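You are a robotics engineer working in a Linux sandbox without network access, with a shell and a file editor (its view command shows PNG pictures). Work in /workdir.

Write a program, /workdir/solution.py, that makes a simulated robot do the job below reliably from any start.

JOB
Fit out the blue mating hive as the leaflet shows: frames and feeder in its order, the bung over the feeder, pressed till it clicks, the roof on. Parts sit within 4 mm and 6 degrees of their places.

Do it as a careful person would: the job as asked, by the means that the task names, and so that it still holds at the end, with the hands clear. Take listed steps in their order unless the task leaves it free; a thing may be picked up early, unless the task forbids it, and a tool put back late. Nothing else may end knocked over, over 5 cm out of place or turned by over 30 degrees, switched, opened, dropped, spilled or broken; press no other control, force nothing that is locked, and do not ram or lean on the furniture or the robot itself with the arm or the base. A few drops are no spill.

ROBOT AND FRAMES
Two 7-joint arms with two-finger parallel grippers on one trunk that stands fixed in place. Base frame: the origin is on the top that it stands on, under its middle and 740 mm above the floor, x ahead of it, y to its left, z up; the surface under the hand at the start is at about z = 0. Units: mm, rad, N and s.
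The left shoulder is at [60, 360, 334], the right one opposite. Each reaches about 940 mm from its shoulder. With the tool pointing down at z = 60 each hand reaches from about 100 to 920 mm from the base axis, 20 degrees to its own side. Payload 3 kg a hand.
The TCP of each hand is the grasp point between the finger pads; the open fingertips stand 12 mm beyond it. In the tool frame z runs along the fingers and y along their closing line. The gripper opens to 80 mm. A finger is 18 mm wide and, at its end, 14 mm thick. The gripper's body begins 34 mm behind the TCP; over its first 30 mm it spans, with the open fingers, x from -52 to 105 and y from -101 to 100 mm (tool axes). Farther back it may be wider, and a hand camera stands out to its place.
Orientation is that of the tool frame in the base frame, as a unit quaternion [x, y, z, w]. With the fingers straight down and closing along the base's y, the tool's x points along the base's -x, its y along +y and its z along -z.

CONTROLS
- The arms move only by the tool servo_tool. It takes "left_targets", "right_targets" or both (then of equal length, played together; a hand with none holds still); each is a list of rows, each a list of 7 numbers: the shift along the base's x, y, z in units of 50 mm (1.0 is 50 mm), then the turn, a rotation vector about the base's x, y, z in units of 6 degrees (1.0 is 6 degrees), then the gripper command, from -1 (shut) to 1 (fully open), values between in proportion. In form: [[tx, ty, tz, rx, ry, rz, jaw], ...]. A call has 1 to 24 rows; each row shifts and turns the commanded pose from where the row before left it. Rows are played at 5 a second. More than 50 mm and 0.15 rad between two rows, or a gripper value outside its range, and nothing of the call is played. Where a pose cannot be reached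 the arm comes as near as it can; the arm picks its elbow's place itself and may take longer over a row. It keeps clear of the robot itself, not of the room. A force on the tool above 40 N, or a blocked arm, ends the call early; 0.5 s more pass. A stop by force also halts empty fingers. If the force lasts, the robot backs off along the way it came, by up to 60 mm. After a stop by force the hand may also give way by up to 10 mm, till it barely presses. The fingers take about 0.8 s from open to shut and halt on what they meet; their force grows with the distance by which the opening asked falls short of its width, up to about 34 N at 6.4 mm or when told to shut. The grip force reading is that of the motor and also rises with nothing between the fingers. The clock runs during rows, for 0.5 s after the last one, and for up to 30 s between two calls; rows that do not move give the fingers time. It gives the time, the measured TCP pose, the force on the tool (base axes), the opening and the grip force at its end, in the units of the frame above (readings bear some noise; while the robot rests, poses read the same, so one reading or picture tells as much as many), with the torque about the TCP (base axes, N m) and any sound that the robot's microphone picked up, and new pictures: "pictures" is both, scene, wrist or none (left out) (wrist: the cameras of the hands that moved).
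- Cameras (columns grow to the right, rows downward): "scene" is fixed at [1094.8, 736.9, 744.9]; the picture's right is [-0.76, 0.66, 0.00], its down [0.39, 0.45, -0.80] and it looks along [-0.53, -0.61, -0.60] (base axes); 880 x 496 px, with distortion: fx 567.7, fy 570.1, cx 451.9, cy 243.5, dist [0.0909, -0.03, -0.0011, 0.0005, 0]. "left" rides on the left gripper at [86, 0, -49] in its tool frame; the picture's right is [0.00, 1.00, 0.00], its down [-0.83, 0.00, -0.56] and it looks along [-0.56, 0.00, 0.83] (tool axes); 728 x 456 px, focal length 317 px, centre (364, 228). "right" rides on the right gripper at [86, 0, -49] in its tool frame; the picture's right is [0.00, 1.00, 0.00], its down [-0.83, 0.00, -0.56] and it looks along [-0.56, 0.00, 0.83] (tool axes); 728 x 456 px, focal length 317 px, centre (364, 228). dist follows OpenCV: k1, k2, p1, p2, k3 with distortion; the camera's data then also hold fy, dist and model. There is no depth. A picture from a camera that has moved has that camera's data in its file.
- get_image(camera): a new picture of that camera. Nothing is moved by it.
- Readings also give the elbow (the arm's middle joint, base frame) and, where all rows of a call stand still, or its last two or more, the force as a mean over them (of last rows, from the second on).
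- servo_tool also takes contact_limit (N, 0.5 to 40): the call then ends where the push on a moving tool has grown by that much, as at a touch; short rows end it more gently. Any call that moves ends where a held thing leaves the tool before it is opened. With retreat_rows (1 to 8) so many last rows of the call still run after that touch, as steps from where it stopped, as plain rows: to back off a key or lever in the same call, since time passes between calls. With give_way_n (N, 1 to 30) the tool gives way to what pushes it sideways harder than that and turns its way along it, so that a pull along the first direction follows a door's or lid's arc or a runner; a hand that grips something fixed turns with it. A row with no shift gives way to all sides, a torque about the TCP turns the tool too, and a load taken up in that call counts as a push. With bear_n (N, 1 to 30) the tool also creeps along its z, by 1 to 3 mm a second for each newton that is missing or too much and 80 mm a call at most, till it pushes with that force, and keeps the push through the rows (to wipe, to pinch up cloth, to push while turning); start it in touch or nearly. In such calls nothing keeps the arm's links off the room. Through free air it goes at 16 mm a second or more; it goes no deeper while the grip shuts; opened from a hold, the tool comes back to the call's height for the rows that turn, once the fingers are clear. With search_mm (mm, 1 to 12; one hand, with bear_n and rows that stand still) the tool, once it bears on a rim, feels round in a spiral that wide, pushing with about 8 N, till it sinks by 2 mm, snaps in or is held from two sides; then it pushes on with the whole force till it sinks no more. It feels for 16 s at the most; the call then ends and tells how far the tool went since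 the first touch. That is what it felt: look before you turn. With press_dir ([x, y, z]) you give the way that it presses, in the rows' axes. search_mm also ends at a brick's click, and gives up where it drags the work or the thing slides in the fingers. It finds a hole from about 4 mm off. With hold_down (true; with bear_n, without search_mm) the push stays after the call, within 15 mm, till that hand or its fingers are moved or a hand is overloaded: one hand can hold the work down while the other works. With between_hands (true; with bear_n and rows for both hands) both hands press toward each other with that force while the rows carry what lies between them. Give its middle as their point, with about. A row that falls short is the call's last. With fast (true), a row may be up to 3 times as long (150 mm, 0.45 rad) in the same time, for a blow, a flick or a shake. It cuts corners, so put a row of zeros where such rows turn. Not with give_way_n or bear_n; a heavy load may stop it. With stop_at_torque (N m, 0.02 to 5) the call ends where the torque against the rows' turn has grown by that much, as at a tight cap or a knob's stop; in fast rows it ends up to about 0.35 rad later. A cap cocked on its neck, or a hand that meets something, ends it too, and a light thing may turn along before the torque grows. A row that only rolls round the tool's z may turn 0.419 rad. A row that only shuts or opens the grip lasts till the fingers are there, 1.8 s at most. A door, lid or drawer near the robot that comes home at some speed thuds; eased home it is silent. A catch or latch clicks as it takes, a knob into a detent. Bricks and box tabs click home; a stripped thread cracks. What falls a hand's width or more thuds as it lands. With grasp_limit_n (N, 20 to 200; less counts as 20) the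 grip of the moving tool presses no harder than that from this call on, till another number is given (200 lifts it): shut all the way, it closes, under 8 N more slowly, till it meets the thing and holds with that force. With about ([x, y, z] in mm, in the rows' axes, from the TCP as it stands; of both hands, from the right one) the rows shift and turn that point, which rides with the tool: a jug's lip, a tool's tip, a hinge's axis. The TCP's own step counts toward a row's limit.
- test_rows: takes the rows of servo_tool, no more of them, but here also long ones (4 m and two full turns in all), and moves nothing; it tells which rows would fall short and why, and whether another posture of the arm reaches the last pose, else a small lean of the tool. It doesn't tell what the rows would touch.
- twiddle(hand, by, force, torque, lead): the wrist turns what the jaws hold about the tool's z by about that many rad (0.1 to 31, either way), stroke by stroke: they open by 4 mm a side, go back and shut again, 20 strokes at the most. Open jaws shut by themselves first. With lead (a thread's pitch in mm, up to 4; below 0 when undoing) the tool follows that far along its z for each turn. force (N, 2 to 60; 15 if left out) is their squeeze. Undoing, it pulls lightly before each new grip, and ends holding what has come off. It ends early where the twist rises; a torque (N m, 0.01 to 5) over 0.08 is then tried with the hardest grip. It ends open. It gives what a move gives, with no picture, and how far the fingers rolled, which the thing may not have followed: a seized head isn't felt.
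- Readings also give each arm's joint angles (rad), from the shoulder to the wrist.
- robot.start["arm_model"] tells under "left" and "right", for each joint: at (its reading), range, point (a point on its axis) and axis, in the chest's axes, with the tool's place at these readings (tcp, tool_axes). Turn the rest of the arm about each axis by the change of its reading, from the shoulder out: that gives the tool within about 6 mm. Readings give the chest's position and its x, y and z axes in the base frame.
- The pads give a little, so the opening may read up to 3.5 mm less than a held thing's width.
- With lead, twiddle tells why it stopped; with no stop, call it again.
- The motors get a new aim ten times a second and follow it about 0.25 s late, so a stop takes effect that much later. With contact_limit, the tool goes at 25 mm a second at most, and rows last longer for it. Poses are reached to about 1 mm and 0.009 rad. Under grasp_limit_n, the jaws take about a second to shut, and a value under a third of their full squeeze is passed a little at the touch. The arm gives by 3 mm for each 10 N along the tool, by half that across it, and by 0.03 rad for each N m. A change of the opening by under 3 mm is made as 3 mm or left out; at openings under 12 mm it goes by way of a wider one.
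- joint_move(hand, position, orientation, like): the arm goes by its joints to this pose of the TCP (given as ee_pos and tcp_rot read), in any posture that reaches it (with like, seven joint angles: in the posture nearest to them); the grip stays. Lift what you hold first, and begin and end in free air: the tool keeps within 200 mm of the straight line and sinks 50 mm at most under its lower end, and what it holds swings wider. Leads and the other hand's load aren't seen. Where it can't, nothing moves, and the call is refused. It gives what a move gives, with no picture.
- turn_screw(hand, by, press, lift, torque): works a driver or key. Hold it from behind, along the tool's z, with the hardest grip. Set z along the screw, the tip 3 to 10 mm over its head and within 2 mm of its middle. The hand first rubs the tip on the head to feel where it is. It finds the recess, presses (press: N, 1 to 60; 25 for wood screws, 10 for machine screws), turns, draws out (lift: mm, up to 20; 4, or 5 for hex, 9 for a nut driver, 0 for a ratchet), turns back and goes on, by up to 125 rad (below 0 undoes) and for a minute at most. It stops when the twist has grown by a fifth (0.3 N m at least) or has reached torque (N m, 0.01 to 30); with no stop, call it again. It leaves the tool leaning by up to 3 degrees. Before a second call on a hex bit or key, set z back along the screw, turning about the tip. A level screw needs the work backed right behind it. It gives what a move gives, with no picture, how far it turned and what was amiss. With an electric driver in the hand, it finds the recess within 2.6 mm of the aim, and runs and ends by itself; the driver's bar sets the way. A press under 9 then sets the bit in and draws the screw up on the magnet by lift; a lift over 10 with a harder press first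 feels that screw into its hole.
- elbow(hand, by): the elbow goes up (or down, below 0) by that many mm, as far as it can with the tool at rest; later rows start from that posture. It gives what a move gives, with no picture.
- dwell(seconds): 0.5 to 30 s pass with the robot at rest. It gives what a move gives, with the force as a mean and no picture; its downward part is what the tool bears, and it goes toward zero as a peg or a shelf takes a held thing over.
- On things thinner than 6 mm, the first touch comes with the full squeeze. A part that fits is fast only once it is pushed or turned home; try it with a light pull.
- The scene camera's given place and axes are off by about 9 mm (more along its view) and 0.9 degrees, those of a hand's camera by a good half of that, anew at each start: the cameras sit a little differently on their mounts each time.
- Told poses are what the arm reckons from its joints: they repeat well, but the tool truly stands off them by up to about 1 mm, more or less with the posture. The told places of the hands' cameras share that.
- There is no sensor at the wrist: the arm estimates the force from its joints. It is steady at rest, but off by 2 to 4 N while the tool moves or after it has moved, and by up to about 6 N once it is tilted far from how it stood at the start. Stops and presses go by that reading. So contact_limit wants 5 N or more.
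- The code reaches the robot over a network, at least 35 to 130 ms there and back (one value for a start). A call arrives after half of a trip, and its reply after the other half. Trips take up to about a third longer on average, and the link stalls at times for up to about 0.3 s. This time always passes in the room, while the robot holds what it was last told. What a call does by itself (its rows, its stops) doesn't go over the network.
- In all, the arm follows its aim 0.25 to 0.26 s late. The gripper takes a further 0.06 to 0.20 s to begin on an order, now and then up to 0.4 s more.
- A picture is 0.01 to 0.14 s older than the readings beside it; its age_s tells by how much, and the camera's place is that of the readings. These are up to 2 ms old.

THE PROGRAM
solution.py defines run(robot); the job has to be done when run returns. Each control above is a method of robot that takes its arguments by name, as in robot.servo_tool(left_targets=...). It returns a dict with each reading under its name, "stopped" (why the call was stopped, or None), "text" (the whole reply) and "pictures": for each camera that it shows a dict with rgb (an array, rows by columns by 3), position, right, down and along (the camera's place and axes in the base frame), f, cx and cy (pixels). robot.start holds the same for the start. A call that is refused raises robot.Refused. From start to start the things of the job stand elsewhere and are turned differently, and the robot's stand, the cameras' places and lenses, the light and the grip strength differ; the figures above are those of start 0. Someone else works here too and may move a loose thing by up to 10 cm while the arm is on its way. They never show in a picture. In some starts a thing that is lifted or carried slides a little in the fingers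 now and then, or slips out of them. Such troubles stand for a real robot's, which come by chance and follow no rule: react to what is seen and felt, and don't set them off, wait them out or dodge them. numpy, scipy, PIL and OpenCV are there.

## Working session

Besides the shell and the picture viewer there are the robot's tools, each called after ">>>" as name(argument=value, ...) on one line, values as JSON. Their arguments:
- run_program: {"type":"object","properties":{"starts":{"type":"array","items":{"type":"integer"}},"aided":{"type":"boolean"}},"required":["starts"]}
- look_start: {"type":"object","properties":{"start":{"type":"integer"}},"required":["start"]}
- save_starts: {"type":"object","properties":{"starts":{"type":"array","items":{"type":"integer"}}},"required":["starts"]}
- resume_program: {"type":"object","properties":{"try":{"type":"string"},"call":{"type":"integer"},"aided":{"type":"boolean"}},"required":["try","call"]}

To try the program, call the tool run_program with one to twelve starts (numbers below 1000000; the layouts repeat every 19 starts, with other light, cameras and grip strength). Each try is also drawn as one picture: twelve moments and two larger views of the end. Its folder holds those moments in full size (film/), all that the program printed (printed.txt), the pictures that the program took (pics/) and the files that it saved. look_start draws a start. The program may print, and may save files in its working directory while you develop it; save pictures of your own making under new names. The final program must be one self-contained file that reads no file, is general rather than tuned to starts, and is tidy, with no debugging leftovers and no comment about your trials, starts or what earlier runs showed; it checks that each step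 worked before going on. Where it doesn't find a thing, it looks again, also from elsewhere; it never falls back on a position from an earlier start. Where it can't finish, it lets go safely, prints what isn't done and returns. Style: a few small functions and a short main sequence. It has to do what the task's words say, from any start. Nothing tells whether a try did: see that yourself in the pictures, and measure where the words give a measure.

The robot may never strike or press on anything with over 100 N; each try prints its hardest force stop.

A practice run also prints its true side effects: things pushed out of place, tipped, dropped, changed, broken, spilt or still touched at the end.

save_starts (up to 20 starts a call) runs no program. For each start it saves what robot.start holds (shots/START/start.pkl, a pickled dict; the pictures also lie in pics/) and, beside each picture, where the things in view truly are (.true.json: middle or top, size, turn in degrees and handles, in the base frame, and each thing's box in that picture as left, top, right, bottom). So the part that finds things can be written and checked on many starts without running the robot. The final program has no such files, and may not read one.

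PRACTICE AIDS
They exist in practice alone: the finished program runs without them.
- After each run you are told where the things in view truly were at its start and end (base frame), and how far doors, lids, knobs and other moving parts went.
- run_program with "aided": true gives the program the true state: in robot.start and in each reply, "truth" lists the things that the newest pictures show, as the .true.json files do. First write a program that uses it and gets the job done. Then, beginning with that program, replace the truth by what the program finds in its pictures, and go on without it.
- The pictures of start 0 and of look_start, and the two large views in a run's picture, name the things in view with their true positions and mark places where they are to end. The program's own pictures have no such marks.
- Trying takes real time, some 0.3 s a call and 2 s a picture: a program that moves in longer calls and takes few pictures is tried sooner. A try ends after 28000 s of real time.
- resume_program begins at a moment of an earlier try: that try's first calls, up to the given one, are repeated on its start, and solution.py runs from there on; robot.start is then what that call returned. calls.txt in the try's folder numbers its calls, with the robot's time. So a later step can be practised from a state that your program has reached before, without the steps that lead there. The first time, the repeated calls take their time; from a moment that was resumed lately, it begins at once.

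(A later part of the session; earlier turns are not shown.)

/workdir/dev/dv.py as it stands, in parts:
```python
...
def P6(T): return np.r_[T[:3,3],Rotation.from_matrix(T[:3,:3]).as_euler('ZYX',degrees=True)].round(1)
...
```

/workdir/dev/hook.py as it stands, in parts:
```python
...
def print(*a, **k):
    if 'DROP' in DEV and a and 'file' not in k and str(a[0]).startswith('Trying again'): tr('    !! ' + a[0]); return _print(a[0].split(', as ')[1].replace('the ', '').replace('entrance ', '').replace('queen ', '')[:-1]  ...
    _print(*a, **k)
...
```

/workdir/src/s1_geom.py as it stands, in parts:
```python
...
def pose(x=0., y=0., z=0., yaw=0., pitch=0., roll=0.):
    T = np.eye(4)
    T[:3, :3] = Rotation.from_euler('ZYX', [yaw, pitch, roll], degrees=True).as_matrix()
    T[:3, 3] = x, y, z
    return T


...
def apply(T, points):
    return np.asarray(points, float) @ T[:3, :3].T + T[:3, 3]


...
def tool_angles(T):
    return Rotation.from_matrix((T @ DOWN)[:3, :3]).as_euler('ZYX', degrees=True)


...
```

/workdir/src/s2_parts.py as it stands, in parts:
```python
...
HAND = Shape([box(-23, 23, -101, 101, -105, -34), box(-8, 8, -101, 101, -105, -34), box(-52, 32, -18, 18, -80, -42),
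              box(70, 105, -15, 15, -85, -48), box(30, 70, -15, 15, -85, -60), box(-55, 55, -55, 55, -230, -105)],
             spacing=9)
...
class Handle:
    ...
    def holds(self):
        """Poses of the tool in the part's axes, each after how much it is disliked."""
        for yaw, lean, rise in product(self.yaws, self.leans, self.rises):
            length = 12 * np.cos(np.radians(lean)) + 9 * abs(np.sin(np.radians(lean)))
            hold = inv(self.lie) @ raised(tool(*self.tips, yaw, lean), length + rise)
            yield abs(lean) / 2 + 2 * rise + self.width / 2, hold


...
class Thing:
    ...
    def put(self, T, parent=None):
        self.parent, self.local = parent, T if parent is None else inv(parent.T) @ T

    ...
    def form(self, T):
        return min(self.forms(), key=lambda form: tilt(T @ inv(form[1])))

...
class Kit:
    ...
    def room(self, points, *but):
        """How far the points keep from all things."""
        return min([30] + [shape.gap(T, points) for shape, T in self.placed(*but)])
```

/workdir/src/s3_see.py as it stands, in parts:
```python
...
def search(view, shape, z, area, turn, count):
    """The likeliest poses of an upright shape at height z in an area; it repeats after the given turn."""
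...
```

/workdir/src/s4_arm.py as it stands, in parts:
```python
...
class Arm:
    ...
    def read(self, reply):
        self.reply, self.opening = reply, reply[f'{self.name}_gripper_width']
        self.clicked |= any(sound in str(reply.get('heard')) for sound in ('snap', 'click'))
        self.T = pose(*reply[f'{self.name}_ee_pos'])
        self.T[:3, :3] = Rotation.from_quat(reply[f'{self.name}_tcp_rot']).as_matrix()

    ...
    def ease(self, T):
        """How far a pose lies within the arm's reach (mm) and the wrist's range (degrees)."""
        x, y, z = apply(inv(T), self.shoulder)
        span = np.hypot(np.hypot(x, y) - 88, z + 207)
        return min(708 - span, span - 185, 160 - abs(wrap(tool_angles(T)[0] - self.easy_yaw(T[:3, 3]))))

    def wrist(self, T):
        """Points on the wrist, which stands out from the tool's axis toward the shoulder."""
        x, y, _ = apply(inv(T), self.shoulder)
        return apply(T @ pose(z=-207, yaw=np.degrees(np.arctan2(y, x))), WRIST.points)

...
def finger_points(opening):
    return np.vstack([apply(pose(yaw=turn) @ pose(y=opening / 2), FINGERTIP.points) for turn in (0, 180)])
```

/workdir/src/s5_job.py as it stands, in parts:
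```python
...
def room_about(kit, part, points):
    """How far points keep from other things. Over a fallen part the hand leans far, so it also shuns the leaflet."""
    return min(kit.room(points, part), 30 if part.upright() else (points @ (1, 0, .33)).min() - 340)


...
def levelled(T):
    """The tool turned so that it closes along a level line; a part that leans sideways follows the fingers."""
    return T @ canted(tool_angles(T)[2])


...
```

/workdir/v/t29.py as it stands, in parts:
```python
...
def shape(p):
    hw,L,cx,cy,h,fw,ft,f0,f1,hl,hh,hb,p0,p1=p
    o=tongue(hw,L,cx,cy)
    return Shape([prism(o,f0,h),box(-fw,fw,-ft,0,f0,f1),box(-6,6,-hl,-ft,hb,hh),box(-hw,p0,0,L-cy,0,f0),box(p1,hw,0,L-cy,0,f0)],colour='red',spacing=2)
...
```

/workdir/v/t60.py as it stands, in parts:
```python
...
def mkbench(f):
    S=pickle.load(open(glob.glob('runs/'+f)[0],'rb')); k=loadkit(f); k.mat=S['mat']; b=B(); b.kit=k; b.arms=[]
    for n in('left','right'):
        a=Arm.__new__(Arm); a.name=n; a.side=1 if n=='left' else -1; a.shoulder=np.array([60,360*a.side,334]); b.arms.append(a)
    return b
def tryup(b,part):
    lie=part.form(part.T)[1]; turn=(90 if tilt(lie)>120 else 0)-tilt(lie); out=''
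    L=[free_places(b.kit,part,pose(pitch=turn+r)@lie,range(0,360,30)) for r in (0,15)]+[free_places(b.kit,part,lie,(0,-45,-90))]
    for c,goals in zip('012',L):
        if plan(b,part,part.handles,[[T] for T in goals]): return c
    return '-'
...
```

```bash
cd /workdir; export OMP_NUM_THREADS=1; cat v/t58.py; python3 v/t58.py 018_start67,018_start69,018_start72,018_start73,018_start74,018_start78 1,9,10 14 | cut -c1-150 | head -150
```

```text
# after each drop: finds and truth.   runs parts maxlines
exec(open('dev/dv.py').read())
import re
W={0:'slide',1:'entrance',8:'crown',9:'cage',10:'bung',11:'roof'}
for run in sys.argv[1].split(','):
    t=open(glob.glob(f'runs/{run}/trace.txt')[0]).read(); L=readlog(run)
    for i in map(int,sys.argv[2].split(',')):
        if f'=== {i} ' not in t: continue
        sec=t.split(f'=== {i} ')[1].split('===')[0]; n=0; k=0; print('==',run,W[i]); last=None
        for l in sec.splitlines():
            m=re.match(r'#(\d+) ',l)
            if m: n=int(m[1])
            if 'DROP' in l: print(l); k=0
            if k>int(sys.argv[3]): continue
            if '!!' in l and 'slipped' not in l: print(f'    #{n}',l.split(', as ')[1])
            if m and ('take>fingers' in l or 'set_down>feel' in l or 'take>feel' in l): print('      ',re.sub(r' +',' ',re.sub(r"\{.*?\}|F \[.*?\]|\{.*",'',l)).replace('stand_up>shift>','^').replace('make_ready>shift>','~')[:100])
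            if re.search(r'put (find|confirm|track_down) (?!hive)',l):
                tr=[(t['centre'],t['yaw'],t['tilt']) for t in L[n][2].get('truth') or [] if W[i] in t['name']]
                q=re.search(r'put (\w+) [a-z ]*\[([^\]]*)\] mark (.*)',l); T=pose(*map(float,q[2].split())); sh={0:SLIDE,1:BLOCK,8:SH['crown'],9:CAGE,10:BUNG,11:SH['roof']}[i]
                k+=1
                print(f'  #{n} {q[1][:5]} {q[3]}',apply(T,sh.middle).round().astype(int),'tilt %.0f'%tilt(T),'| true',str(tr).replace('.0',''))
== 018_start67 entrance
  #64 confi 0.94 [595 458  28] tilt 0 | true [([596, 458, 28], 90, 0)]
       #66 t180 take>feel l8 [612.0 458.4 35.4 179.7 -28.1 0.4] w 32.0 
       #67 t181 take>fingers l1 [612.1 458.3 35.7 179.9 -27.5 0.0] w 11.3 
    DROP at row 1 of 10
  #76 track 0.91 [595 459  28] tilt 4 | true [([594, 459, 28], 94, 0)]
  #78 confi 0.86 [594 459  29] tilt 3 | true [([594, 459, 28], 94, 0)]
       #80 t233 take>feel l8 [ 609.0 460.2 36.7 -176.1 -25.4 0.1] w 31.6 
       #81 t234 take>fingers l1 [ 608.9 460.2 36.7 -176.1 -24.9 -0.3] w 10.9 
       #86 t247 insert>set_down>feel l23 [611.2 457.9 37.0 179.3 -27.8 0.3] w 10.9 
  #90 confi 0.92 [596 459  28] tilt 0 | true [([597, 459, 28], 90, 0)]
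       #92 t255 take>feel l7 [ 612.3 458.9 35.0 -179.8 -27.9 0.2] w 32.0 
       #93 t257 take>fingers l1 [ 612.3 459.0 35.1 -179.8 -27.9 0.2] w 11.3 
    DROP at row 2 of 10
  #102 track 0.92 [603 442  28] tilt 5 | true [([603, 441, 28], 85, 0)]
  #104 confi 0.82 [600 441  25] tilt 1 | true [([603, 441, 28], 85, 0)]
       #106 t308 take>feel l8 [616.7 440.9 33.1 176.5 -28.4 -0.1] w 32.0 
       #107 t309 take>fingers l1 [615.9 440.5 33.0 176.5 -28.4 -0.1] w 12.1 
== 018_start67 cage
  #138 confi 0.89 [626 -16  47] tilt 1 | true [([627, -17, 46], 17, 0)]
       #140 t368 take>feel l8 [626.8 -15.8 81.0 -72.6 0.4 -0.0] w 31.6 
       #141 t369 take>fingers l1 [626.9 -16.0 81.3 -72.6 0.5 0.1] w 12.1 
    DROP at row 1 of 18
  #151 track 0.95 [629 -17  44] tilt 1 | true [([629, -18, 46], 17, 0)]
  #154 confi 0.90 [629 -18  46] tilt 1 | true [([629, -18, 46], 17, 0)]
       #156 t429 take>feel l7 [629.2 -18.4 79.7 -73.0 -0.9 -0.2] w 32.0 
       #157 t430 take>fingers l1 [629.1 -18.4 79.6 -73.0 -0.8 0.3] w 12.1 
       #162 t445 insert>set_down>feel l11 [627.0 -17.5 80.4 -74.7 0.9 0.2] w 12.1 
  #166 confi 0.89 [626 -14  46] tilt 1 | true [([627, -14, 46], 15, 0)]
       #168 t454 take>feel l7 [626.3 -15.0 81.2 -75.0 0.7 -0.1] w 32.4 
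       #169 t455 take>fingers l1 [626.3 -14.9 81.2 -75.0 0.8 -0.1] w 12.1 
    DROP at row 3 of 18
  #179 track 0.88 [711 -95   8] tilt 90 | true [([711, -95, 7], -7, 90)]
  #181 confi 0.79 [712 -96   7] tilt 91 | true [([711, -95, 7], -7, 90)]
       #183 t510 ^take>feel r7 [ 744.7 -104.1 8.2 -14.0 5.4 0.1] w 51.9 
       #184 t511 ^take>fingers r1 [ 744.7 -104.0 8.3 -14.0 5.4 0.1] w 33.1 
       #187 t519 ^set_down>feel r11 [636.2 104.4 24.8 -45.3 -0.2 0.1] w 33.1 
  #194 track 0.86 [612 129  20] tilt 85 | true [([612, 129, 20], 135, 85)]
  #196 confi 0.76 [612 129  20] tilt 82 | true [([612, 129, 20], 135, 85)]
       #198 t570 ^take>feel l8 [635.0 105.2 29.2 -46.0 32.1 0.1] w 51.9 
       #199 t572 ^take>fingers l1 [634.6 105.5 29.3 -46.2 32.4 -0.3] w 33.1 
       #203 t583 ^set_down>feel l11 [ 614.8 177.4 86.2 -120.1 -49.9 0.1] w 33.1 
  #209 track 0.99 [615 174  49] tilt 1 | true [([615, 174, 46], 60, 0)]
  #211 confi 0.88 [614 174  47] tilt 1 | true [([615, 174, 46], 60, 0)]
       #213 t624 take>feel l8 [614.3 174.9 80.1 -29.5 0.6 0.1] w 32.0 
       #214 t626 take>fingers l1 [614.4 174.7 80.4 -29.5 0.7 -0.3] w 12.1 
== 018_start67 bung
  #227 confi 0.93 [457 -32  32] tilt 0 | true [([457, -31, 32], 93, 0)]
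       #229 t668 take>feel l7 [457.0 -31.6 44.6 2.6 0.0 -0.1] w 52.3 
       #230 t670 take>fingers l1 [457.1 -31.5 44.5 2.6 0.0 -0.1] w 32.8 
    DROP at row 3 of 17
  #240 track 0.80 [ 343 -220   16] tilt 0 | true [([342, -221, 12], -69, 6)]
  #243 confi 0.86 [ 341 -221   14] tilt 0 | true [([342, -221, 12], -69, 6)]
       #245 t738 take>feel l8 [ 341.0 -220.8 36.3 -2.4 -0.0 -0.3] w 51.5 
    #246 something is in the way of the bung.
  #253 track 0.90 [ 342 -221   15] tilt 1 | true [([342, -221, 12], -69, 6)]
  #256 confi 0.86 [ 341 -221   14] tilt 1 | true [([342, -221, 12], -69, 6)]
       #258 t802 take>feel l8 [ 341.9 -220.9 27.8 -1.9 0.5 -0.1] w 51.5 
       #259 t804 take>fingers l1 [ 341.4 -220.8 27.8 -1.8 -0.1 0.1] w 32.8 
       #264 t820 insert>set_down>feel l11 [458.1 -32.2 52.5 -86.9 4.8 0.0] w 32.8 
  #268 confi 0.86 [457 -31  33] tilt 0 | true [([457, -31, 32], -152, 0)]
       #270 t845 take>feel l7 [457.4 -31.1 44.7 -86.9 -0.2 -0.0] w 51.5 
       #271 t847 take>fingers l1 [457.4 -31.2 44.5 -86.9 -0.2 0.2] w 32.4 
    DROP at row 3 of 17
  #280 track 0.94 [477  61  14] tilt 0 | true [([478, 61, 11], -124, 0)]
    #280 the bung cannot be taken.
  #286 track 0.91 [477  61  14] tilt 0 | true [([478, 61, 11], -124, 0)]
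  #289 confi 0.89 [478  61  12] tilt 0 | true [([478, 61, 11], -124, 0)]
       #291 t930 take>feel r8 [477.4 60.9 25.5 91.7 -14.8 -0.2] w 51.9 
       #292 t932 take>fingers r1 [477.3 60.9 25.6 91.7 -14.8 -0.2] w 32.4 
    #304 the right arm was held up.
  #311 track 0.98 [381 326 163] tilt 0 | true [([381, 325, 162], -95, 0)]
  #313 confi 0.94 [380 326 163] tilt 0 | true [([381, 325, 162], -95, 0)]
       #315 t1009 take>feel l8 [380.0 325.8 174.6 -29.5 0.0 0.1] w 51.5 
       #316 t1010 take>fingers l1 [380.0 325.9 174.6 -30.1 0.0 0.1] w 32.4 
    #320 the bung does not find its seat.
  #330 track 0.75 [487  65 155] tilt 28 | true [([487, 65, 155], -68, 29)]
  #332 confi 0.77 [484  66 152] tilt 28 | true [([487, 65, 155], -68, 29)]
       #334 t1070 ^take>feel l7 [485.3 65.1 168.6 178.2 -2.5 0.0] w 53.4 
    #335 something is in the way of the bung.
  #341 track 0.89 [489  65 153] tilt 28 | true [([490, 65, 153], -67, 31)]
  #343 confi 0.78 [487  66 150] tilt 28 | true [([490, 65, 153], -67, 31)]
       #345 t1116 ^take>feel l7 [489.1 65.7 166.7 179.8 -2.5 0.0] w 53.4 
    #346 something is in the way of the bung.
  #352 track 0.90 [491  65 152] tilt 28 | true [([492, 65, 152], -67, 32)]
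  #354 confi 0.71 [489  66 149] tilt 28 | true [([492, 65, 152], -67, 32)]
       #356 t1162 ^take>feel l7 [ 490.5 65.7 166.1 -177.4 -2.8 0.1] w 53.4 
    #357 something is in the way of the bung.
  #363 track 0.86 [493  65 150] tilt 29 | true [([494, 65, 151], -66, 34)]
  #365 confi 0.75 [491  66 147] tilt 29 | true [([494, 65, 151], -66, 34)]
       #367 t1207 ^take>feel l8 [ 492.7 67.1 164.6 -175.7 -3.7 -0.3] w 53.4 
    #368 something is in the way of the bung.
  #374 track 0.86 [495  65 149] tilt 29 | true [([495, 65, 150], -66, 34)]
  #376 confi 0.80 [492  66 145] tilt 28 | true [([495, 65, 150], -66, 34)]
== 018_start69 entrance
  #71 confi 0.95 [624 439  28] tilt 0 | true [([624, 439, 28], 90, 0)]
       #73 t191 take>feel l8 [640.0 438.8 36.1 179.8 -27.9 -0.1] w 31.8 
       #74 t192 take>fingers l1 [640.0 438.9 36.2 179.9 -27.8 -0.1] w 11.1 
    DROP at row 3 of 10
  #83 track 0.76 [630 357  22] tilt 20 | true [([632, 359, 16], -25, 170)]
  #85 confi 0.64 [630 357  25] tilt 16 | true [([632, 359, 16], -25, 170)]
       #87 t244 take>feel l8 [ 635.4 370.3 36.0 -116.3 -14.2 0.2] w 32.2 
       #88 t245 take>fingers l1 [ 635.4 370.4 36.0 -116.3 -14.2 0.2] w 10.4 
    #92 the entrance block has shifted in the fingers.
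       #94 t263 put_back>set_down>feel l23 [ 635.5 371.1 35.0 -116.3 -14.2 8.2] w 10.7 
  #102 track 0.80 [632 358  20] tilt 8 | true [([632, 359, 16], -24, 170)]
  #104 confi 0.63 [629 349  19] tilt 11 | true [([632, 359, 16], -24, 170)]
       #106 t310 take>feel l8 [ 635.7 362.7 40.2 -116.6 -21.6 0.8] w 32.6 
    #107 something is in the way of the entrance block.
  #113 track 0.78 [632 360  22] tilt 11 | true [([633, 359, 16], -25, 171)]
  #119 track 0.85 [632 360  22] tilt 10 | true [([633, 359, 16], -25, 171)]
  #125 track 0.82 [632 360  22] tilt 10 | true [([633, 359, 16], -25, 171)]
  #131 track 0.85 [632 360  22] tilt 10 | true [([633, 359, 16], -25, 171)]
  #137 track 0.85 [632 360  22] tilt 10 | true [([633, 359, 16], -25, 171)]
  #143 track 0.85 [632 360  21] tilt 9 | true [([633, 359, 16], -25, 171)]
  #149 track 0.85 [632 360  21] tilt 10 | true [([633, 359, 16], -25, 171)]
== 018_start69 cage
  #166 confi 0.89 [662  17  46] tilt 0 | true [([662, 17, 46], -134, 0)]
       #168 t614 take>feel l8 [662.9 17.1 80.8 -44.1 0.1 -0.3] w 31.8 
       #169 t615 take>fingers l1 [662.9 17.1 80.8 -44.0 0.1 -0.1] w 12.2 
    DROP at row 3 of 16
  #190 track 0.68 [477 438  94] tilt 14 | true [([631, -305, -730], 128, 85)]
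  #192 confi 0.73 [476 422  47] tilt 0 | true [([631, -305, -730], 128, 85)]
    #192 the queen cage cannot be taken.
  #208 track 0.67 [477 439  94] tilt 14 | true [([631, -305, -730], 128, 85)]
  #210 confi 0.72 [476 422  47] tilt 0 | true [([631, -305, -730], 128, 85)]
    #210 the queen cage cannot be taken.
  #226 track 0.65 [453 439  96] tilt 14 | true [([631, -305, -730], 128, 85)]
  #228 confi 0.80 [454 422  47] tilt 0 | true [([631, -305, -730], 128, 85)]
    #228 the queen cage cannot be taken.
  #260 track 0.64 [410 444  96] tilt 1 | true [([631, -305, -730], 128, 85)]
  #262 confi 0.80 [401 444  96] tilt 1 | true [([631, -305, -730], 128, 85)]
       #264 t1095 take>feel l7 [400.8 444.4 131.3 -0.3 -0.3 -0.2] w 31.4 
       #265 t1096 take>fingers l1 [400.8 444.4 131.3 -0.3 -0.3 -0.2] w 0.0 
    #267 the fingers missed the queen cage.
  #299 track 0.65 [448 440  96] tilt 14 | true [([631, -305, -730], 128, 85)]
  #301 confi 0.90 [447 422  47] tilt 0 | true [([631, -305, -730], 128, 85)]
== 018_start69 bung
  #303 confi 0.95 [496  -1  33] tilt 0 | true [([496, -2, 32], 88, 0)]
       #305 t1276 take>feel l8 [495.6 -2.0 44.6 -33.6 -0.1 0.1] w 51.8 
       #306 t1277 take>fingers l1 [495.9 -1.8 44.3 -33.6 0.1 0.2] w 32.6 
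    DROP at row 1 of 17
  #316 track 0.84 [514 -42  30] tilt 99 | true [([513, -43, 29], 106, 97)]
    #316 the bung cannot be taken.
  #324 track 0.81 [514 -42  30] tilt 98 | true [([513, -43, 29], 106, 97)]
    #324 the bung cannot be taken.
  #332 track 0.80 [513 -42  31] tilt 98 | true [([513, -43, 29], 106, 97)]
    #332 the bung cannot be taken.
  #340 track 0.80 [513 -42  31] tilt 98 | true [([513, -43, 29], 106, 97)]
    #340 the bung cannot be taken.
```

```bash
cd /workdir; python3 - <<'E'
exec(open('dev/dv.py').read())
import re
for d in sorted(glob.glob('runs/0[01][0-9]_*/trace.txt')):
    r=d.split('/')[1]
    if r[:3] not in('009','010','015','017'): continue
    part=None; z0=None;t0=0
    for l in open(d):
        if l.startswith('==='): part=' '.join(l.split()[2:4])
        m=re.match(r'#(\d+) t(\d+) (\S+) (\w+) .*?\[ *([-\d.]+) +([-\d.]+) +([-\d.]+)',re.sub(r"\{'bear.*?\}",'',l))
        if m and 'take>fingers' in l: z0=np.array(m.groups()[4:],float); t0=int(m[2])
        if m and 'left the tool' in l: print(r,part,m[3][-30:],'dt',int(m[2])-t0,(np.array(m.groups()[4:],float)-z0).round(), re.search(r'row \d+',l)[0], 'thud' in l)
E
```

```text
009_start20 floor slide ar_front>shift>set_down>travel dt 3 [-34. 112.  32.] row 6 False
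009_start20 brown frame take dt 1 [-0. -0. 24.] row 3 False
010_start41 yellow frame insert>travel dt 3 [ -2. -29. 153.] row 5 True
010_start41 roof from insert>travel dt 3 [  0.   0. 166.] row 4 False
010_start42 brown frame take dt 1 [ 0. -2. 22.] row 5 False
010_start43 brown frame take dt 1 [ 0. -0. 24.] row 3 False
015_start57 floor slide take dt 1 [ 0.  0. 24.] row 3 False
015_start57 floor slide insert>insert>travel dt 7 [ 64. -42.  20.] row 24 False
017_start69 entrance block insert>insert>travel dt 3 [-36. -49.  64.] row 4 False
017_start70 crown board insert>insert>travel dt 3 [ -3.  -6. 164.] row 6 True
017_start71 floor slide ar_front>shift>set_down>travel dt 3 [-1. 92. 54.] row 5 False
017_start72 floor slide insert>insert>travel dt 3 [-0. -0. 34.] row 1 False
017_start75 yellow frame take dt 1 [ 0. -0. 24.] row 3 False
017_start78 feeder from insert>insert>travel dt 3 [ -1.  -6. 152.] row 5 True
```

```bash
cd /workdir; for d in runs/016*; do echo $d; cut -c1-700 $d/printed.txt | tr '\n' '|' | cut -c1-900; echo; done; grep -n -A40 "left the tool" runs/010_start41/trace.txt | grep -e put -e left -e '===' -e '!!' | cut -c1-150 | head -20; cat runs/010_start41/printed.txt | cut -c1-300
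```

```text
runs/016_start57
0@126 Trying again, as the entrance block slipped out.|1@194 8@225 Trying again, as the queen cage slipped out.|Trying again, as the queen cage cannot be taken.|Trying again, as the queen cage cannot be taken.|Trying again, as the queen cage cannot be taken.|Trying again, as the queen cage cannot be taken.|Trying again, as the queen cage cannot be taken.|Trying again, as the queen cage cannot be taken.|Trying again, as the queen cage cannot be taken.|Trying again, as the queen cage cannot be taken.|FAILED the queen cage would not go into its place|9@398 Trying again, as the bung slipped out.|10@468 |

runs/016_start62
0@203 Trying again, as the entrance block slipped out.|Trying again, as the entrance block has shifted in the fingers.|FAILED the entrance block would not go into its place|1@442 8@472 Trying again, as the queen cage slipped out.|Trying again, as the queen cage cannot be taken.|Trying again, as the queen cage cannot be taken.|Trying again, as the queen cage cannot be taken.|Trying again, as the queen cage cannot be taken.|Trying again, as the queen cage cannot be taken.|Trying again, as the queen cage cannot be taken.|Trying again, as the queen cage cannot be taken.|Trying again, as the queen cage cannot be taken.|FAILED the queen cage would not go into its place|9@572 Trying again, as the bung slipped out.|10@654 |

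runs/016_start63
0@141 Trying again, as the entrance block slipped out.|1@192 8@220 Trying again, as the queen cage slipped out.|Trying again, as something is in the way of the queen cage.|Trying again, as something is in the way of the queen cage.|Trying again, as something is in the way of the queen cage.|Trying again, as something is in the way of the queen cage.|Trying again, as something is in the way of the queen cage.|Trying again, as something is in the way of the queen cage.|Trying again, as something is in the way of the queen cage.|Trying again, as something is in the way of the queen cage.|FAILED the queen cage would not go into its place|9@408 Trying again, as the bung slipped out.|Trying again, as the bung slipped out.|Trying again, as something is in the way of the bung.|Trying again, as the bung cannot be taken.|Trying again, as something is in the way of the bung.|Trying again, as the bu

runs/016_start64
0@108 Trying again, as the entrance block slipped out.|Trying again, as the entrance block cannot be taken.|Trying again, as the entrance block cannot be taken.|1@193 8@220 Trying again, as the queen cage slipped out.|Trying again, as the queen cage is not to be seen.|Trying again, as the queen cage is not to be seen.|Trying again, as the queen cage is not to be seen.|Trying again, as the right arm was held up.|Trying again, as the right arm was held up.|Trying again, as the queen cage is not to be seen.|Trying again, as the queen cage is not to be seen.|Trying again, as the queen cage is not to be seen.|FAILED the queen cage would not go into its place|9@1118 Trying again, as the bung slipped out.|10@1183 |

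runs/016_start65
0@131 Trying again, as the entrance block slipped out.|1@189 8@216 Trying again, as the queen cage slipped out.|Trying again, as the queen cage is not to be seen.|Trying again, as the queen cage cannot be taken.|Trying again, as the queen cage cannot be taken.|Trying again, as the queen cage cannot be taken.|Trying again, as the queen cage cannot be taken.|Trying again, as the queen cage cannot be taken.|Trying again, as the queen cage cannot be taken.|Trying again, as the queen cage cannot be taken.|FAILED the queen cage would not go into its place|9@435 Trying again, as the bung slipped out.|FAILED the bung would not go into its place|10@848 |

runs/016_start66
0@145 Trying again, as the entrance block slipped out.|1@195 8@223 Trying again, as the queen cage slipped out.|Trying again, as something is in the way of the queen cage.|Trying again, as something is in the way of the queen cage.|Trying again, as something is in the way of the queen cage.|Trying again, as something is in the way of the queen cage.|Trying again, as something is in the way of the queen cage.|Trying again, as the fingers missed the queen cage.|FAILED the queen cage would not go into its place|9@760 Trying again, as the bung slipped out.|Trying again, as the bung has shifted in the fingers.|Trying again, as the bung has shifted in the fingers.|FAILED the bung would not go into its place|10@1092 |

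307:#154 t257 insert>travel l13  [401.7 473.8 275.2  16.2   0.5   0.8] F [ 0.8 -1.5  0.0] w 0.0 {'stopped': 'stopped in row 5 (left hand): the held th
309-#156 refresh>look_down PIC left
310-    put refresh hive body [390.2 216.2   0.0  91.2  -0.0  -0.0] mark 0.98
312-#158 find><genexpr>>look_down PIC left
313-    put find yellow frame [401.6 510.6 117.9 101.1  -0.2  -0.1] mark 0.94
315-#160 take PIC left
316-    put take yellow frame [400.1 509.4 119.3 101.3  -0.3   0.9] mark 0.93
322-#166 insert>line_up PIC left
330-#168 insert>line_up PIC left
341-#173 seated PIC left
595:#293 t468 insert>travel l19  [ 528.1 -186.0  249.8 -168.7   -0.1    0.1] F [ 0.3 -2.3  0.3] w 0.0 {'stopped': 'stopped in row 4 (left hand): the h
597-#295 refresh>look_down PIC left
598-    put refresh hive body [390.2 216.2   0.1  91.2   0.0   0.0] mark 0.98
602-    put find roof [ 527.2 -187.6   10.8   11.1   -0.1   -0.1] mark 0.88
605-#301 refresh>look_down PIC left
606-    put refresh hive body [389.9 216.5   0.0  91.2  -0.0   0.0] mark 0.98
608-#303 take PIC left
609-    put take roof [ 527.4 -188.2   11.0   11.3   -0.0    0.1] mark 0.94
615-#309 insert>line_up PIC left
623-#311 insert>line_up PIC left
0@133 1@159 2@183 3@206 4@226 5@246 Trying again, as the yellow frame slipped out.
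6@284 7@311 Trying again, as the crown board does not find its seat.
8@394 9@419 10@452 Trying again, as the roof slipped out.
11@510 
```

```bash
cd /workdir; export OMP_NUM_THREADS=1; python3 v/t58.py 018_start72,018_start73,018_start74,018_start78 9,10 5 | grep -v -e 'take>' -e set_down | cut -c1-110
```

```text
== 018_start72 cage
  #209 confi 0.91 [651 -33  47] tilt 1 | true [([651, -33, 46], 175, 0)]
    DROP at row 2 of 19
    #252 the queen cage is not to be seen.
  #271 track 0.63 [417 524  96] tilt 0 | true [([1535, -31, -730], -58, 85)]
  #273 confi 0.71 [412 523  44] tilt 5 | true [([1535, -31, -730], -58, 85)]
    #273 the queen cage cannot be taken.
  #289 track 0.63 [422 520  87] tilt 13 | true [([1535, -31, -730], -58, 85)]
    #289 the queen cage cannot be taken.
  #305 track 0.67 [424 520  87] tilt 13 | true [([1535, -31, -730], -58, 85)]
    #305 the queen cage cannot be taken.
  #333 track 0.69 [379 517  88] tilt 14 | true [([1535, -31, -730], -58, 85)]
    #333 the queen cage cannot be taken.
  #349 track 0.62 [377 517  87] tilt 14 | true [([1535, -31, -730], -58, 85)]
== 018_start72 bung
  #368 confi 0.82 [499 -45  32] tilt 0 | true [([499, -45, 32], 87, 0)]
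    DROP at row 1 of 19
  #411 track 0.71 [447 -69  74] tilt 53 | true [([450, -29, 12], 86, 5)]
  #449 track 0.73 [447 -69  73] tilt 53 | true [([450, -29, 12], 86, 5)]
  #487 track 0.65 [448 -68  69] tilt 51 | true [([450, -29, 12], 86, 5)]
  #490 confi 0.68 [445 -68  67] tilt 51 | true [([450, -29, 12], 86, 5)]
    #495 the fingers missed the bung.
  #532 track 0.65 [448 -67  68] tilt 51 | true [([450, -29, 12], 86, 5)]
  #535 confi 0.74 [445 -67  65] tilt 54 | true [([450, -29, 12], 86, 5)]
== 018_start73 cage
  #236 confi 0.81 [ 580 -244   49] tilt 0 | true [([583, -245, 50], 84, 0)]
    DROP at row 2 of 16
  #250 track 0.85 [ 514 -249   61] tilt 111 | true [([514, -249, 61], -4, 110)]
    #250 the queen cage cannot be taken.
  #258 track 0.91 [ 514 -249   61] tilt 111 | true [([514, -249, 61], -4, 110)]
    #258 the queen cage cannot be taken.
  #266 track 0.91 [ 514 -249   61] tilt 112 | true [([514, -249, 61], -4, 110)]
    #266 the queen cage cannot be taken.
  #274 track 0.87 [ 514 -249   62] tilt 112 | true [([514, -249, 61], -4, 110)]
    #274 the queen cage cannot be taken.
  #282 track 0.88 [ 514 -249   62] tilt 112 | true [([514, -249, 61], -4, 110)]
    #282 the queen cage cannot be taken.
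  #290 track 0.83 [ 514 -249   61] tilt 112 | true [([514, -249, 61], -4, 110)]
== 018_start73 bung
    #340 the bung is not to be seen.
    #374 the bung is not to be seen.
    #408 the bung is not to be seen.
    #440 the bung is not to be seen.
    #474 the bung is not to be seen.
    #490 the left arm was held up.
    #505 the left arm was held up.
    #538 the bung is not to be seen.
    #572 the bung is not to be seen.
== 018_start74 cage
  #146 confi 0.87 [ 641 -245   46] tilt 0 | true [([641, -244, 46], -159, 0)]
    DROP at row 1 of 18
  #160 track 0.93 [ 641 -247   47] tilt 1 | true [([642, -247, 46], -160, 0)]
  #162 confi 0.88 [ 642 -248   46] tilt 0 | true [([642, -247, 46], -160, 0)]
  #174 confi 0.85 [ 642 -244   46] tilt 0 | true [([642, -243, 46], -160, 0)]
    DROP at row 2 of 18
  #188 track 0.95 [ 642 -243   46] tilt 0 | true [([642, -244, 46], -161, 0)]
  #190 confi 0.90 [ 642 -244   47] tilt 1 | true [([642, -244, 46], -161, 0)]
== 018_start74 bung
  #207 confi 0.90 [ 479 -259   33] tilt 0 | true [([477, -261, 32], 91, 0)]
    DROP at row 1 of 17
  #220 track 0.66 [ 506 -315   27] tilt 64 | true [([505, -309, 27], 8, 84)]
    #220 the bung cannot be taken.
  #228 track 0.77 [ 505 -316   29] tilt 97 | true [([505, -309, 27], 8, 84)]
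    #228 the bung cannot be taken.
  #236 track 0.80 [ 505 -316   29] tilt 96 | true [([505, -309, 27], 8, 84)]
    #236 the bung cannot be taken.
  #244 track 0.81 [ 505 -316   30] tilt 93 | true [([505, -309, 27], 8, 84)]
    #244 the bung cannot be taken.
  #252 track 0.84 [ 505 -315   29] tilt 93 | true [([505, -309, 27], 8, 84)]
    #252 the bung cannot be taken.
  #260 track 0.85 [ 505 -315   29] tilt 94 | true [([505, -309, 27], 8, 84)]
== 018_start78 cage
  #159 confi 0.86 [ 651 -332   47] tilt 0 | true [([649, -331, 46], 85, 0)]
    DROP at row 3 of 16
  #171 track 0.89 [ 648 -367   18] tilt 85 | true [([648, -367, 20], 86, 85)]
  #173 confi 0.80 [ 648 -367   19] tilt 84 | true [([648, -367, 20], 86, 85)]
  #185 track 0.89 [ 612 -146   19] tilt 85 | true [([612, -146, 20], 135, 85)]
  #187 confi 0.74 [ 612 -146   19] tilt 85 | true [([612, -146, 20], 135, 85)]
  #200 track 0.91 [ 614 -145   43] tilt 0 | true [([613, -146, 46], -90, 0)]
  #203 confi 0.85 [ 614 -146   47] tilt 0 | true [([613, -146, 46], -90, 0)]
== 018_start78 bung
  #327 confi 0.86 [ 485 -343   32] tilt 0 | true [([486, -342, 32], 96, 0)]
    DROP at row 0 of 17
  #339 track 0.69 [ 509 -379   20] tilt 53 | true [([507, -378, 28], -1, 103)]
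    #339 the bung cannot be taken.
  #345 track 0.66 [ 507 -384   30] tilt 37 | true [([507, -378, 28], -1, 103)]
  #347 confi 0.73 [ 508 -382   27] tilt 40 | true [([507, -378, 28], -1, 103)]
    #350 something is in the way of the bung.
  #356 track 0.70 [ 507 -384   30] tilt 39 | true [([507, -378, 28], -1, 103)]
  #358 confi 0.80 [ 506 -380   28] tilt 40 | true [([507, -378, 28], -1, 103)]
    #361 something is in the way of the bung.
  #367 track 0.65 [ 507 -384   32] tilt 39 | true [([507, -378, 28], -1, 103)]
```

```bash
cd /workdir; export OMP_NUM_THREADS=1; head -20 v/t60.py; for r in 69 74 78; do grep "put track_down bung" runs/018_start$r/trace.txt | head -3; grep "put find stand" runs/018_start$r/trace.txt; done; grep "put track_down queen" runs/018_start73/trace.txt | head -2;  grep "put find stand" runs/018_start73/trace.txt; ls runs/018_start69/ runs/018_start73
```

```text
# offline: which fallen parts can be stood up, from the mat and from where they fall
exec(open('dev/dv.py').read())
class B: pass
def mkbench(f):
    S=pickle.load(open(glob.glob('runs/'+f)[0],'rb')); k=loadkit(f); k.mat=S['mat']; b=B(); b.kit=k; b.arms=[]
    for n in('left','right'):
        a=Arm.__new__(Arm); a.name=n; a.side=1 if n=='left' else -1; a.shoulder=np.array([60,360*a.side,334]); b.arms.append(a)
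    return b
def tryup(b,part):
    lie=part.form(part.T)[1]; turn=(90 if tilt(lie)>120 else 0)-tilt(lie); out=''
    L=[free_places(b.kit,part,pose(pitch=turn+r)@lie,range(0,360,30)) for r in (0,15)]+[free_places(b.kit,part,lie,(0,-45,-90))]
    for c,goals in zip('012',L):
        if plan(b,part,part.handles,[[T] for T in goals]): return c
    return '-'
if __name__=='__main__':
  for run in sys.argv[1].split(','):
    for i in (1,9,10):
        b=mkbench(f'{run}/state_{i}_*'); part=b.kit.parts[i]; T0=part.T
        for sh,lie in part.forms()[1:]:
            r=[]
    put track_down bung [524.7 -41.1  31.2 -64.0  66.9 112.2] mark 0.84
    put track_down bung [524.4 -41.3  31.8 -65.0  67.0 111.9] mark 0.81
    put track_down bung [524.1 -41.3  32.2 -65.1  67.1 110.6] mark 0.80
    put find stand [546.7  -3.4   0.2  -2.1  -0.1   0.1] mark 0.82
    put track_down bung [ 507.6 -324.5   22.0   44.0   48.9  -48.3] mark 0.66
    put track_down bung [ 505.2 -326.8   30.5   -7.9   57.0 -102.2] mark 0.77
    put track_down bung [ 505.4 -326.6   30.2   -7.4   57.1 -100.7] mark 0.80
    put find stand [ 527.5 -259.8    0.4    1.3   -0.0   -0.4] mark 0.80
    put track_down bung [ 510.2 -369.9   13.8  -98.1   53.1    0.0] mark 0.69
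    put track_down bung [ 507.4 -390.2   21.1    0.8   -2.9  -36.5] mark 0.66
    put track_down bung [ 507.5 -391.0   21.4    0.8   -4.8  -39.2] mark 0.70
    put find stand [ 535.0 -338.2   -0.5    5.7    0.2   -0.3] mark 0.80
    put track_down queen cage [ 547.3 -251.1   73.8   -4.6   69.1  179.7] mark 0.85
    put track_down queen cage [ 547.1 -251.2   73.8   -4.5   68.5  179.9] mark 0.91
    put find stand [ 542.9 -241.1   -0.4   -6.0    0.0   -0.5] mark 0.77
runs/018_start69/:
calls.txt
film
film.png
log.pkl
pics
printed.txt
solution.py
state_0_25.pkl
state_10_301.pkl
state_1_69.pkl
state_8_149.pkl
state_9_164.pkl
trace.txt

runs/018_start73:
calls.txt
film
film.png
log.pkl
pics
printed.txt
solution.py
state_0_27.pkl
state_10_306.pkl
state_1_81.pkl
state_8_217.pkl
state_9_233.pkl
trace.txt
```

```bash
cd /workdir; export OMP_NUM_THREADS=1; cat > v/t64.py <<'E'
exec(open('v/t60.py').read().split("if __name__")[0])
C=[('018_start69/state_10_*',10,[524.7,-41.1,31.2,-64,66.9,112.2]),('018_start74/state_10_*',10,[505.4,-326.6,30.2,-7.4,57.1,-100.7]),('018_start73/state_9_*',9,[547.3,-251.1,73.8,-4.6,69.1,179.7])]
for f,i,p in C:
    b=mkbench(f); part=b.kit.parts[i]; part.put(pose(*p)); print(f,'axis',part.T[:3,2].round(2),'mid',apply(part.T,part.shape.middle).round())
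    for h in part.handles:
        if (h.fallen or part.shape) is not part.form(part.T)[0]: continue
        for d,hold in h.holds():
            T=levelled(part.T@hold); body,tips=apply(T,HAND.points),apply(T,finger_points(h.opening))
            if len(sys.argv)>1: print(P6(T)[:3],tool_angles(T).round(),'body %.0f tips %.0f low %.0f'%(room_about(b.kit,part,body),b.kit.room(tips,part),body[:,2].min()),[round(min(a.ease(T),2*room_about(b.kit,part,a.wrist(T))-12)) for a in b.arms])
    t=time.time(); print(tryup(b,part),round(time.time()-t,1))
E
python3 v/t64.py v
```

```text
018_start69/state_10_* axis [-0.98 -0.09 -0.15] mid [514. -42.  30.]
[512.6 -47.9  31.8] [-131.   62.   -0.] body -37 tips -26 low 6 [-154, -179]
[510.9 -46.1  32.4] [-149.   52.    0.] body -18 tips -30 low 18 [-157, -189]
[510.2 -45.2  32.5] [-158.   40.    0.] body -5 tips -30 low 31 [-122, -151]
[510.1 -45.4  29.5] [-175.    9.   -0.] body 7 tips -32 low 60 [38, 46]
[509.4 -44.6  32.1] [175. -18.   0.] body -4 tips -29 low 46 [48, 48]
[509.1 -45.   32.3] [167. -33.   0.] body -30 tips -26 low 15 [48, 48]
[508.8 -46.3  31.3] [-24.  48.   0.] body -39 tips -24 low 21 [9, 26]
[509.1 -45.1  32.2] [-14.  36.  -0.] body -25 tips -26 low 36 [48, 48]
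[509.2 -44.6  32.3] [-8. 24.  0.] body -13 tips -28 low 50 [48, 48]
[510.1 -45.4  29.5] [ 5. -9. -0.] body 7 tips -32 low 60 [38, 46]
[510.1 -45.   32.2] [ 17. -34.   0.] body 1 tips -31 low 13 [-97, -125]
[510.7 -45.9  32.5] [ 29. -49.   0.] body -15 tips -29 low -15 [-150, -180]
- 0.4
018_start74/state_10_* axis [-0.03  0.99 -0.1 ] mid [ 505. -316.   29.]
[ 511.1 -314.7   32.5] [41. 52. -0.] body -19 tips -25 low 17 [-30, 21]
[ 509.5 -313.1   32.9] [58. 44. -0.] body -23 tips -20 low 27 [-20, -21]
[ 508.6 -312.3   32.8] [70. 34. -0.] body -17 tips -15 low 38 [-25, -23]
[ 509.3 -311.4   29.9] [92.  6.  0.] body -2 tips -2 low 61 [-7, 48]
[ 507.9 -310.6   32.4] [107. -18.   0.] body -19 tips -9 low 46 [-79, 48]
[ 508.3 -309.9   32.6] [118. -31.   0.] body -47 tips -13 low 19 [-134, 48]
[ 509.7 -308.9   31.9] [-47.  44.   0.] body -25 tips -17 low 26 [-181, 48]
[ 508.5 -309.8   32.5] [-60.  34.   0.] body -16 tips -13 low 38 [-144, 48]
[ 507.9 -310.3   32.6] [-69.  24.   0.] body -5 tips -11 low 50 [-102, 40]
[ 509.3 -311.4   29.9] [-88.  -6.  -0.] body 1 tips -2 low 61 [-2, 20]
[ 508.4 -312.    32.5] [-105.  -29.    0.] body -6 tips -15 low 24 [-27, -11]
[ 509.2 -312.8   32.9] [-119.  -42.   -0.] body -19 tips -18 low -1 [-19, -23]
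- 0.5
018_start73/state_9_* axis [-0.93  0.07 -0.36] mid [ 514. -249.   61.]
[ 481.4 -246.6   52.4] [179.  88.  -0.] body -90 tips -1 low 1 [-254, -198]
[ 481.  -246.2   53.4] [176.  74.   0.] body -77 tips -1 low 15 [-237, -188]
[ 480.8 -246.1   53.7] [176.  61.   0.] body -51 tips -1 low 29 [-220, -207]
[ 482.1 -246.2   51. ] [176.  26.   0.] body -3 tips -2 low 66 [-82, -121]
[ 480.9 -246.1   53.5] [176.  -2.   0.] body 2 tips -1 low 87 [48, 44]
[ 480.9 -246.1   53.6] [176. -19.   0.] body -1 tips -1 low 65 [8, 44]
[ 481.5 -246.2   52.4] [-4. 36. -0.] body -3 tips -1 low 56 [-38, 48]
[ 481.  -246.1   53.4] [-4. 22.  0.] body 7 tips -1 low 73 [0, 48]
[ 480.8 -246.1   53.7] [-4.  9.  0.] body 3 tips -1 low 84 [33, 48]
[ 482.1 -246.2   51. ] [ -4. -26.   0.] body -3 tips -2 low 48 [-82, -121]
[ 480.9 -246.1   53.5] [ -4. -54.  -0.] body -33 tips -1 low -3 [-202, -231]
[ 480.9 -246.2   53.6] [ -4. -71.   0.] body -72 tips -0 low -30 [-234, -188]
- 0.6
```

```bash
cd /workdir; export OMP_NUM_THREADS=1; grep -A200 "=== 10" runs/018_start72/trace.txt | grep -e PIC -e put | head -14 | cut -c1-100; cat v/t32.py
```

```text
#368 take>confirm PIC left
    put confirm bung [499.4 -44.6  20.6  -0.5  -0.0  -0.1] mark 0.82
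#376 refresh>look_down PIC left
    put refresh hive body [376.7 270.0  -0.0  91.3  -0.0   0.0] mark 0.87
#378 track_down>look_down PIC left
#381 track_down>look_again>look_down PIC right
#384 track_down>look_down PIC left
#387 track_down>look_again>look_down PIC right
#390 track_down>look_down PIC left
#392 track_down>look_again>look_down PIC left
#395 track_down>look_down PIC right
#397 track_down>look_again>look_down PIC right
#400 track_down>look_down PIC left
#402 track_down>look_again>look_down PIC left
exec(open('dev/dv.py').read())
def sheet(run,ns,crop=None,sc=1):
    V=runviews(run); ims=[]
    for n in ns:
        im=show(V[n],sc)
        if crop: im=im[crop[2]*sc:crop[3]*sc,crop[0]*sc:crop[1]*sc].copy()
        cv2.putText(im,str(n),(4,16),0,.6,(0,255,0),2); ims.append(im)
        print(n,[(t['name'][:8],t['centre'],t['yaw'],t['tilt']) for t in V[n].truth or [] if any(w in t['name'] for w in WANT)])
    return ims
if __name__=='__main__':
    WANT=sys.argv[3].split(',') if len(sys.argv)>3 else []
    cv2.imwrite('v/a.png',flow(sheet(sys.argv[1],[int(n) for n in sys.argv[2].split(',')],eval(sys.argv[4]) if len(sys.argv)>4 else None),1500))
```

```bash
cd /workdir; export OMP_NUM_THREADS=1; python3 v/t32.py 018_start72 378,381 bung
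```

```text
378 [('cork bun', [459.0, -30.0, 12.0], 85.0, 6)]
381 [('cork bun', [450.0, -29.0, 12.0], 86.0, 5)]
```

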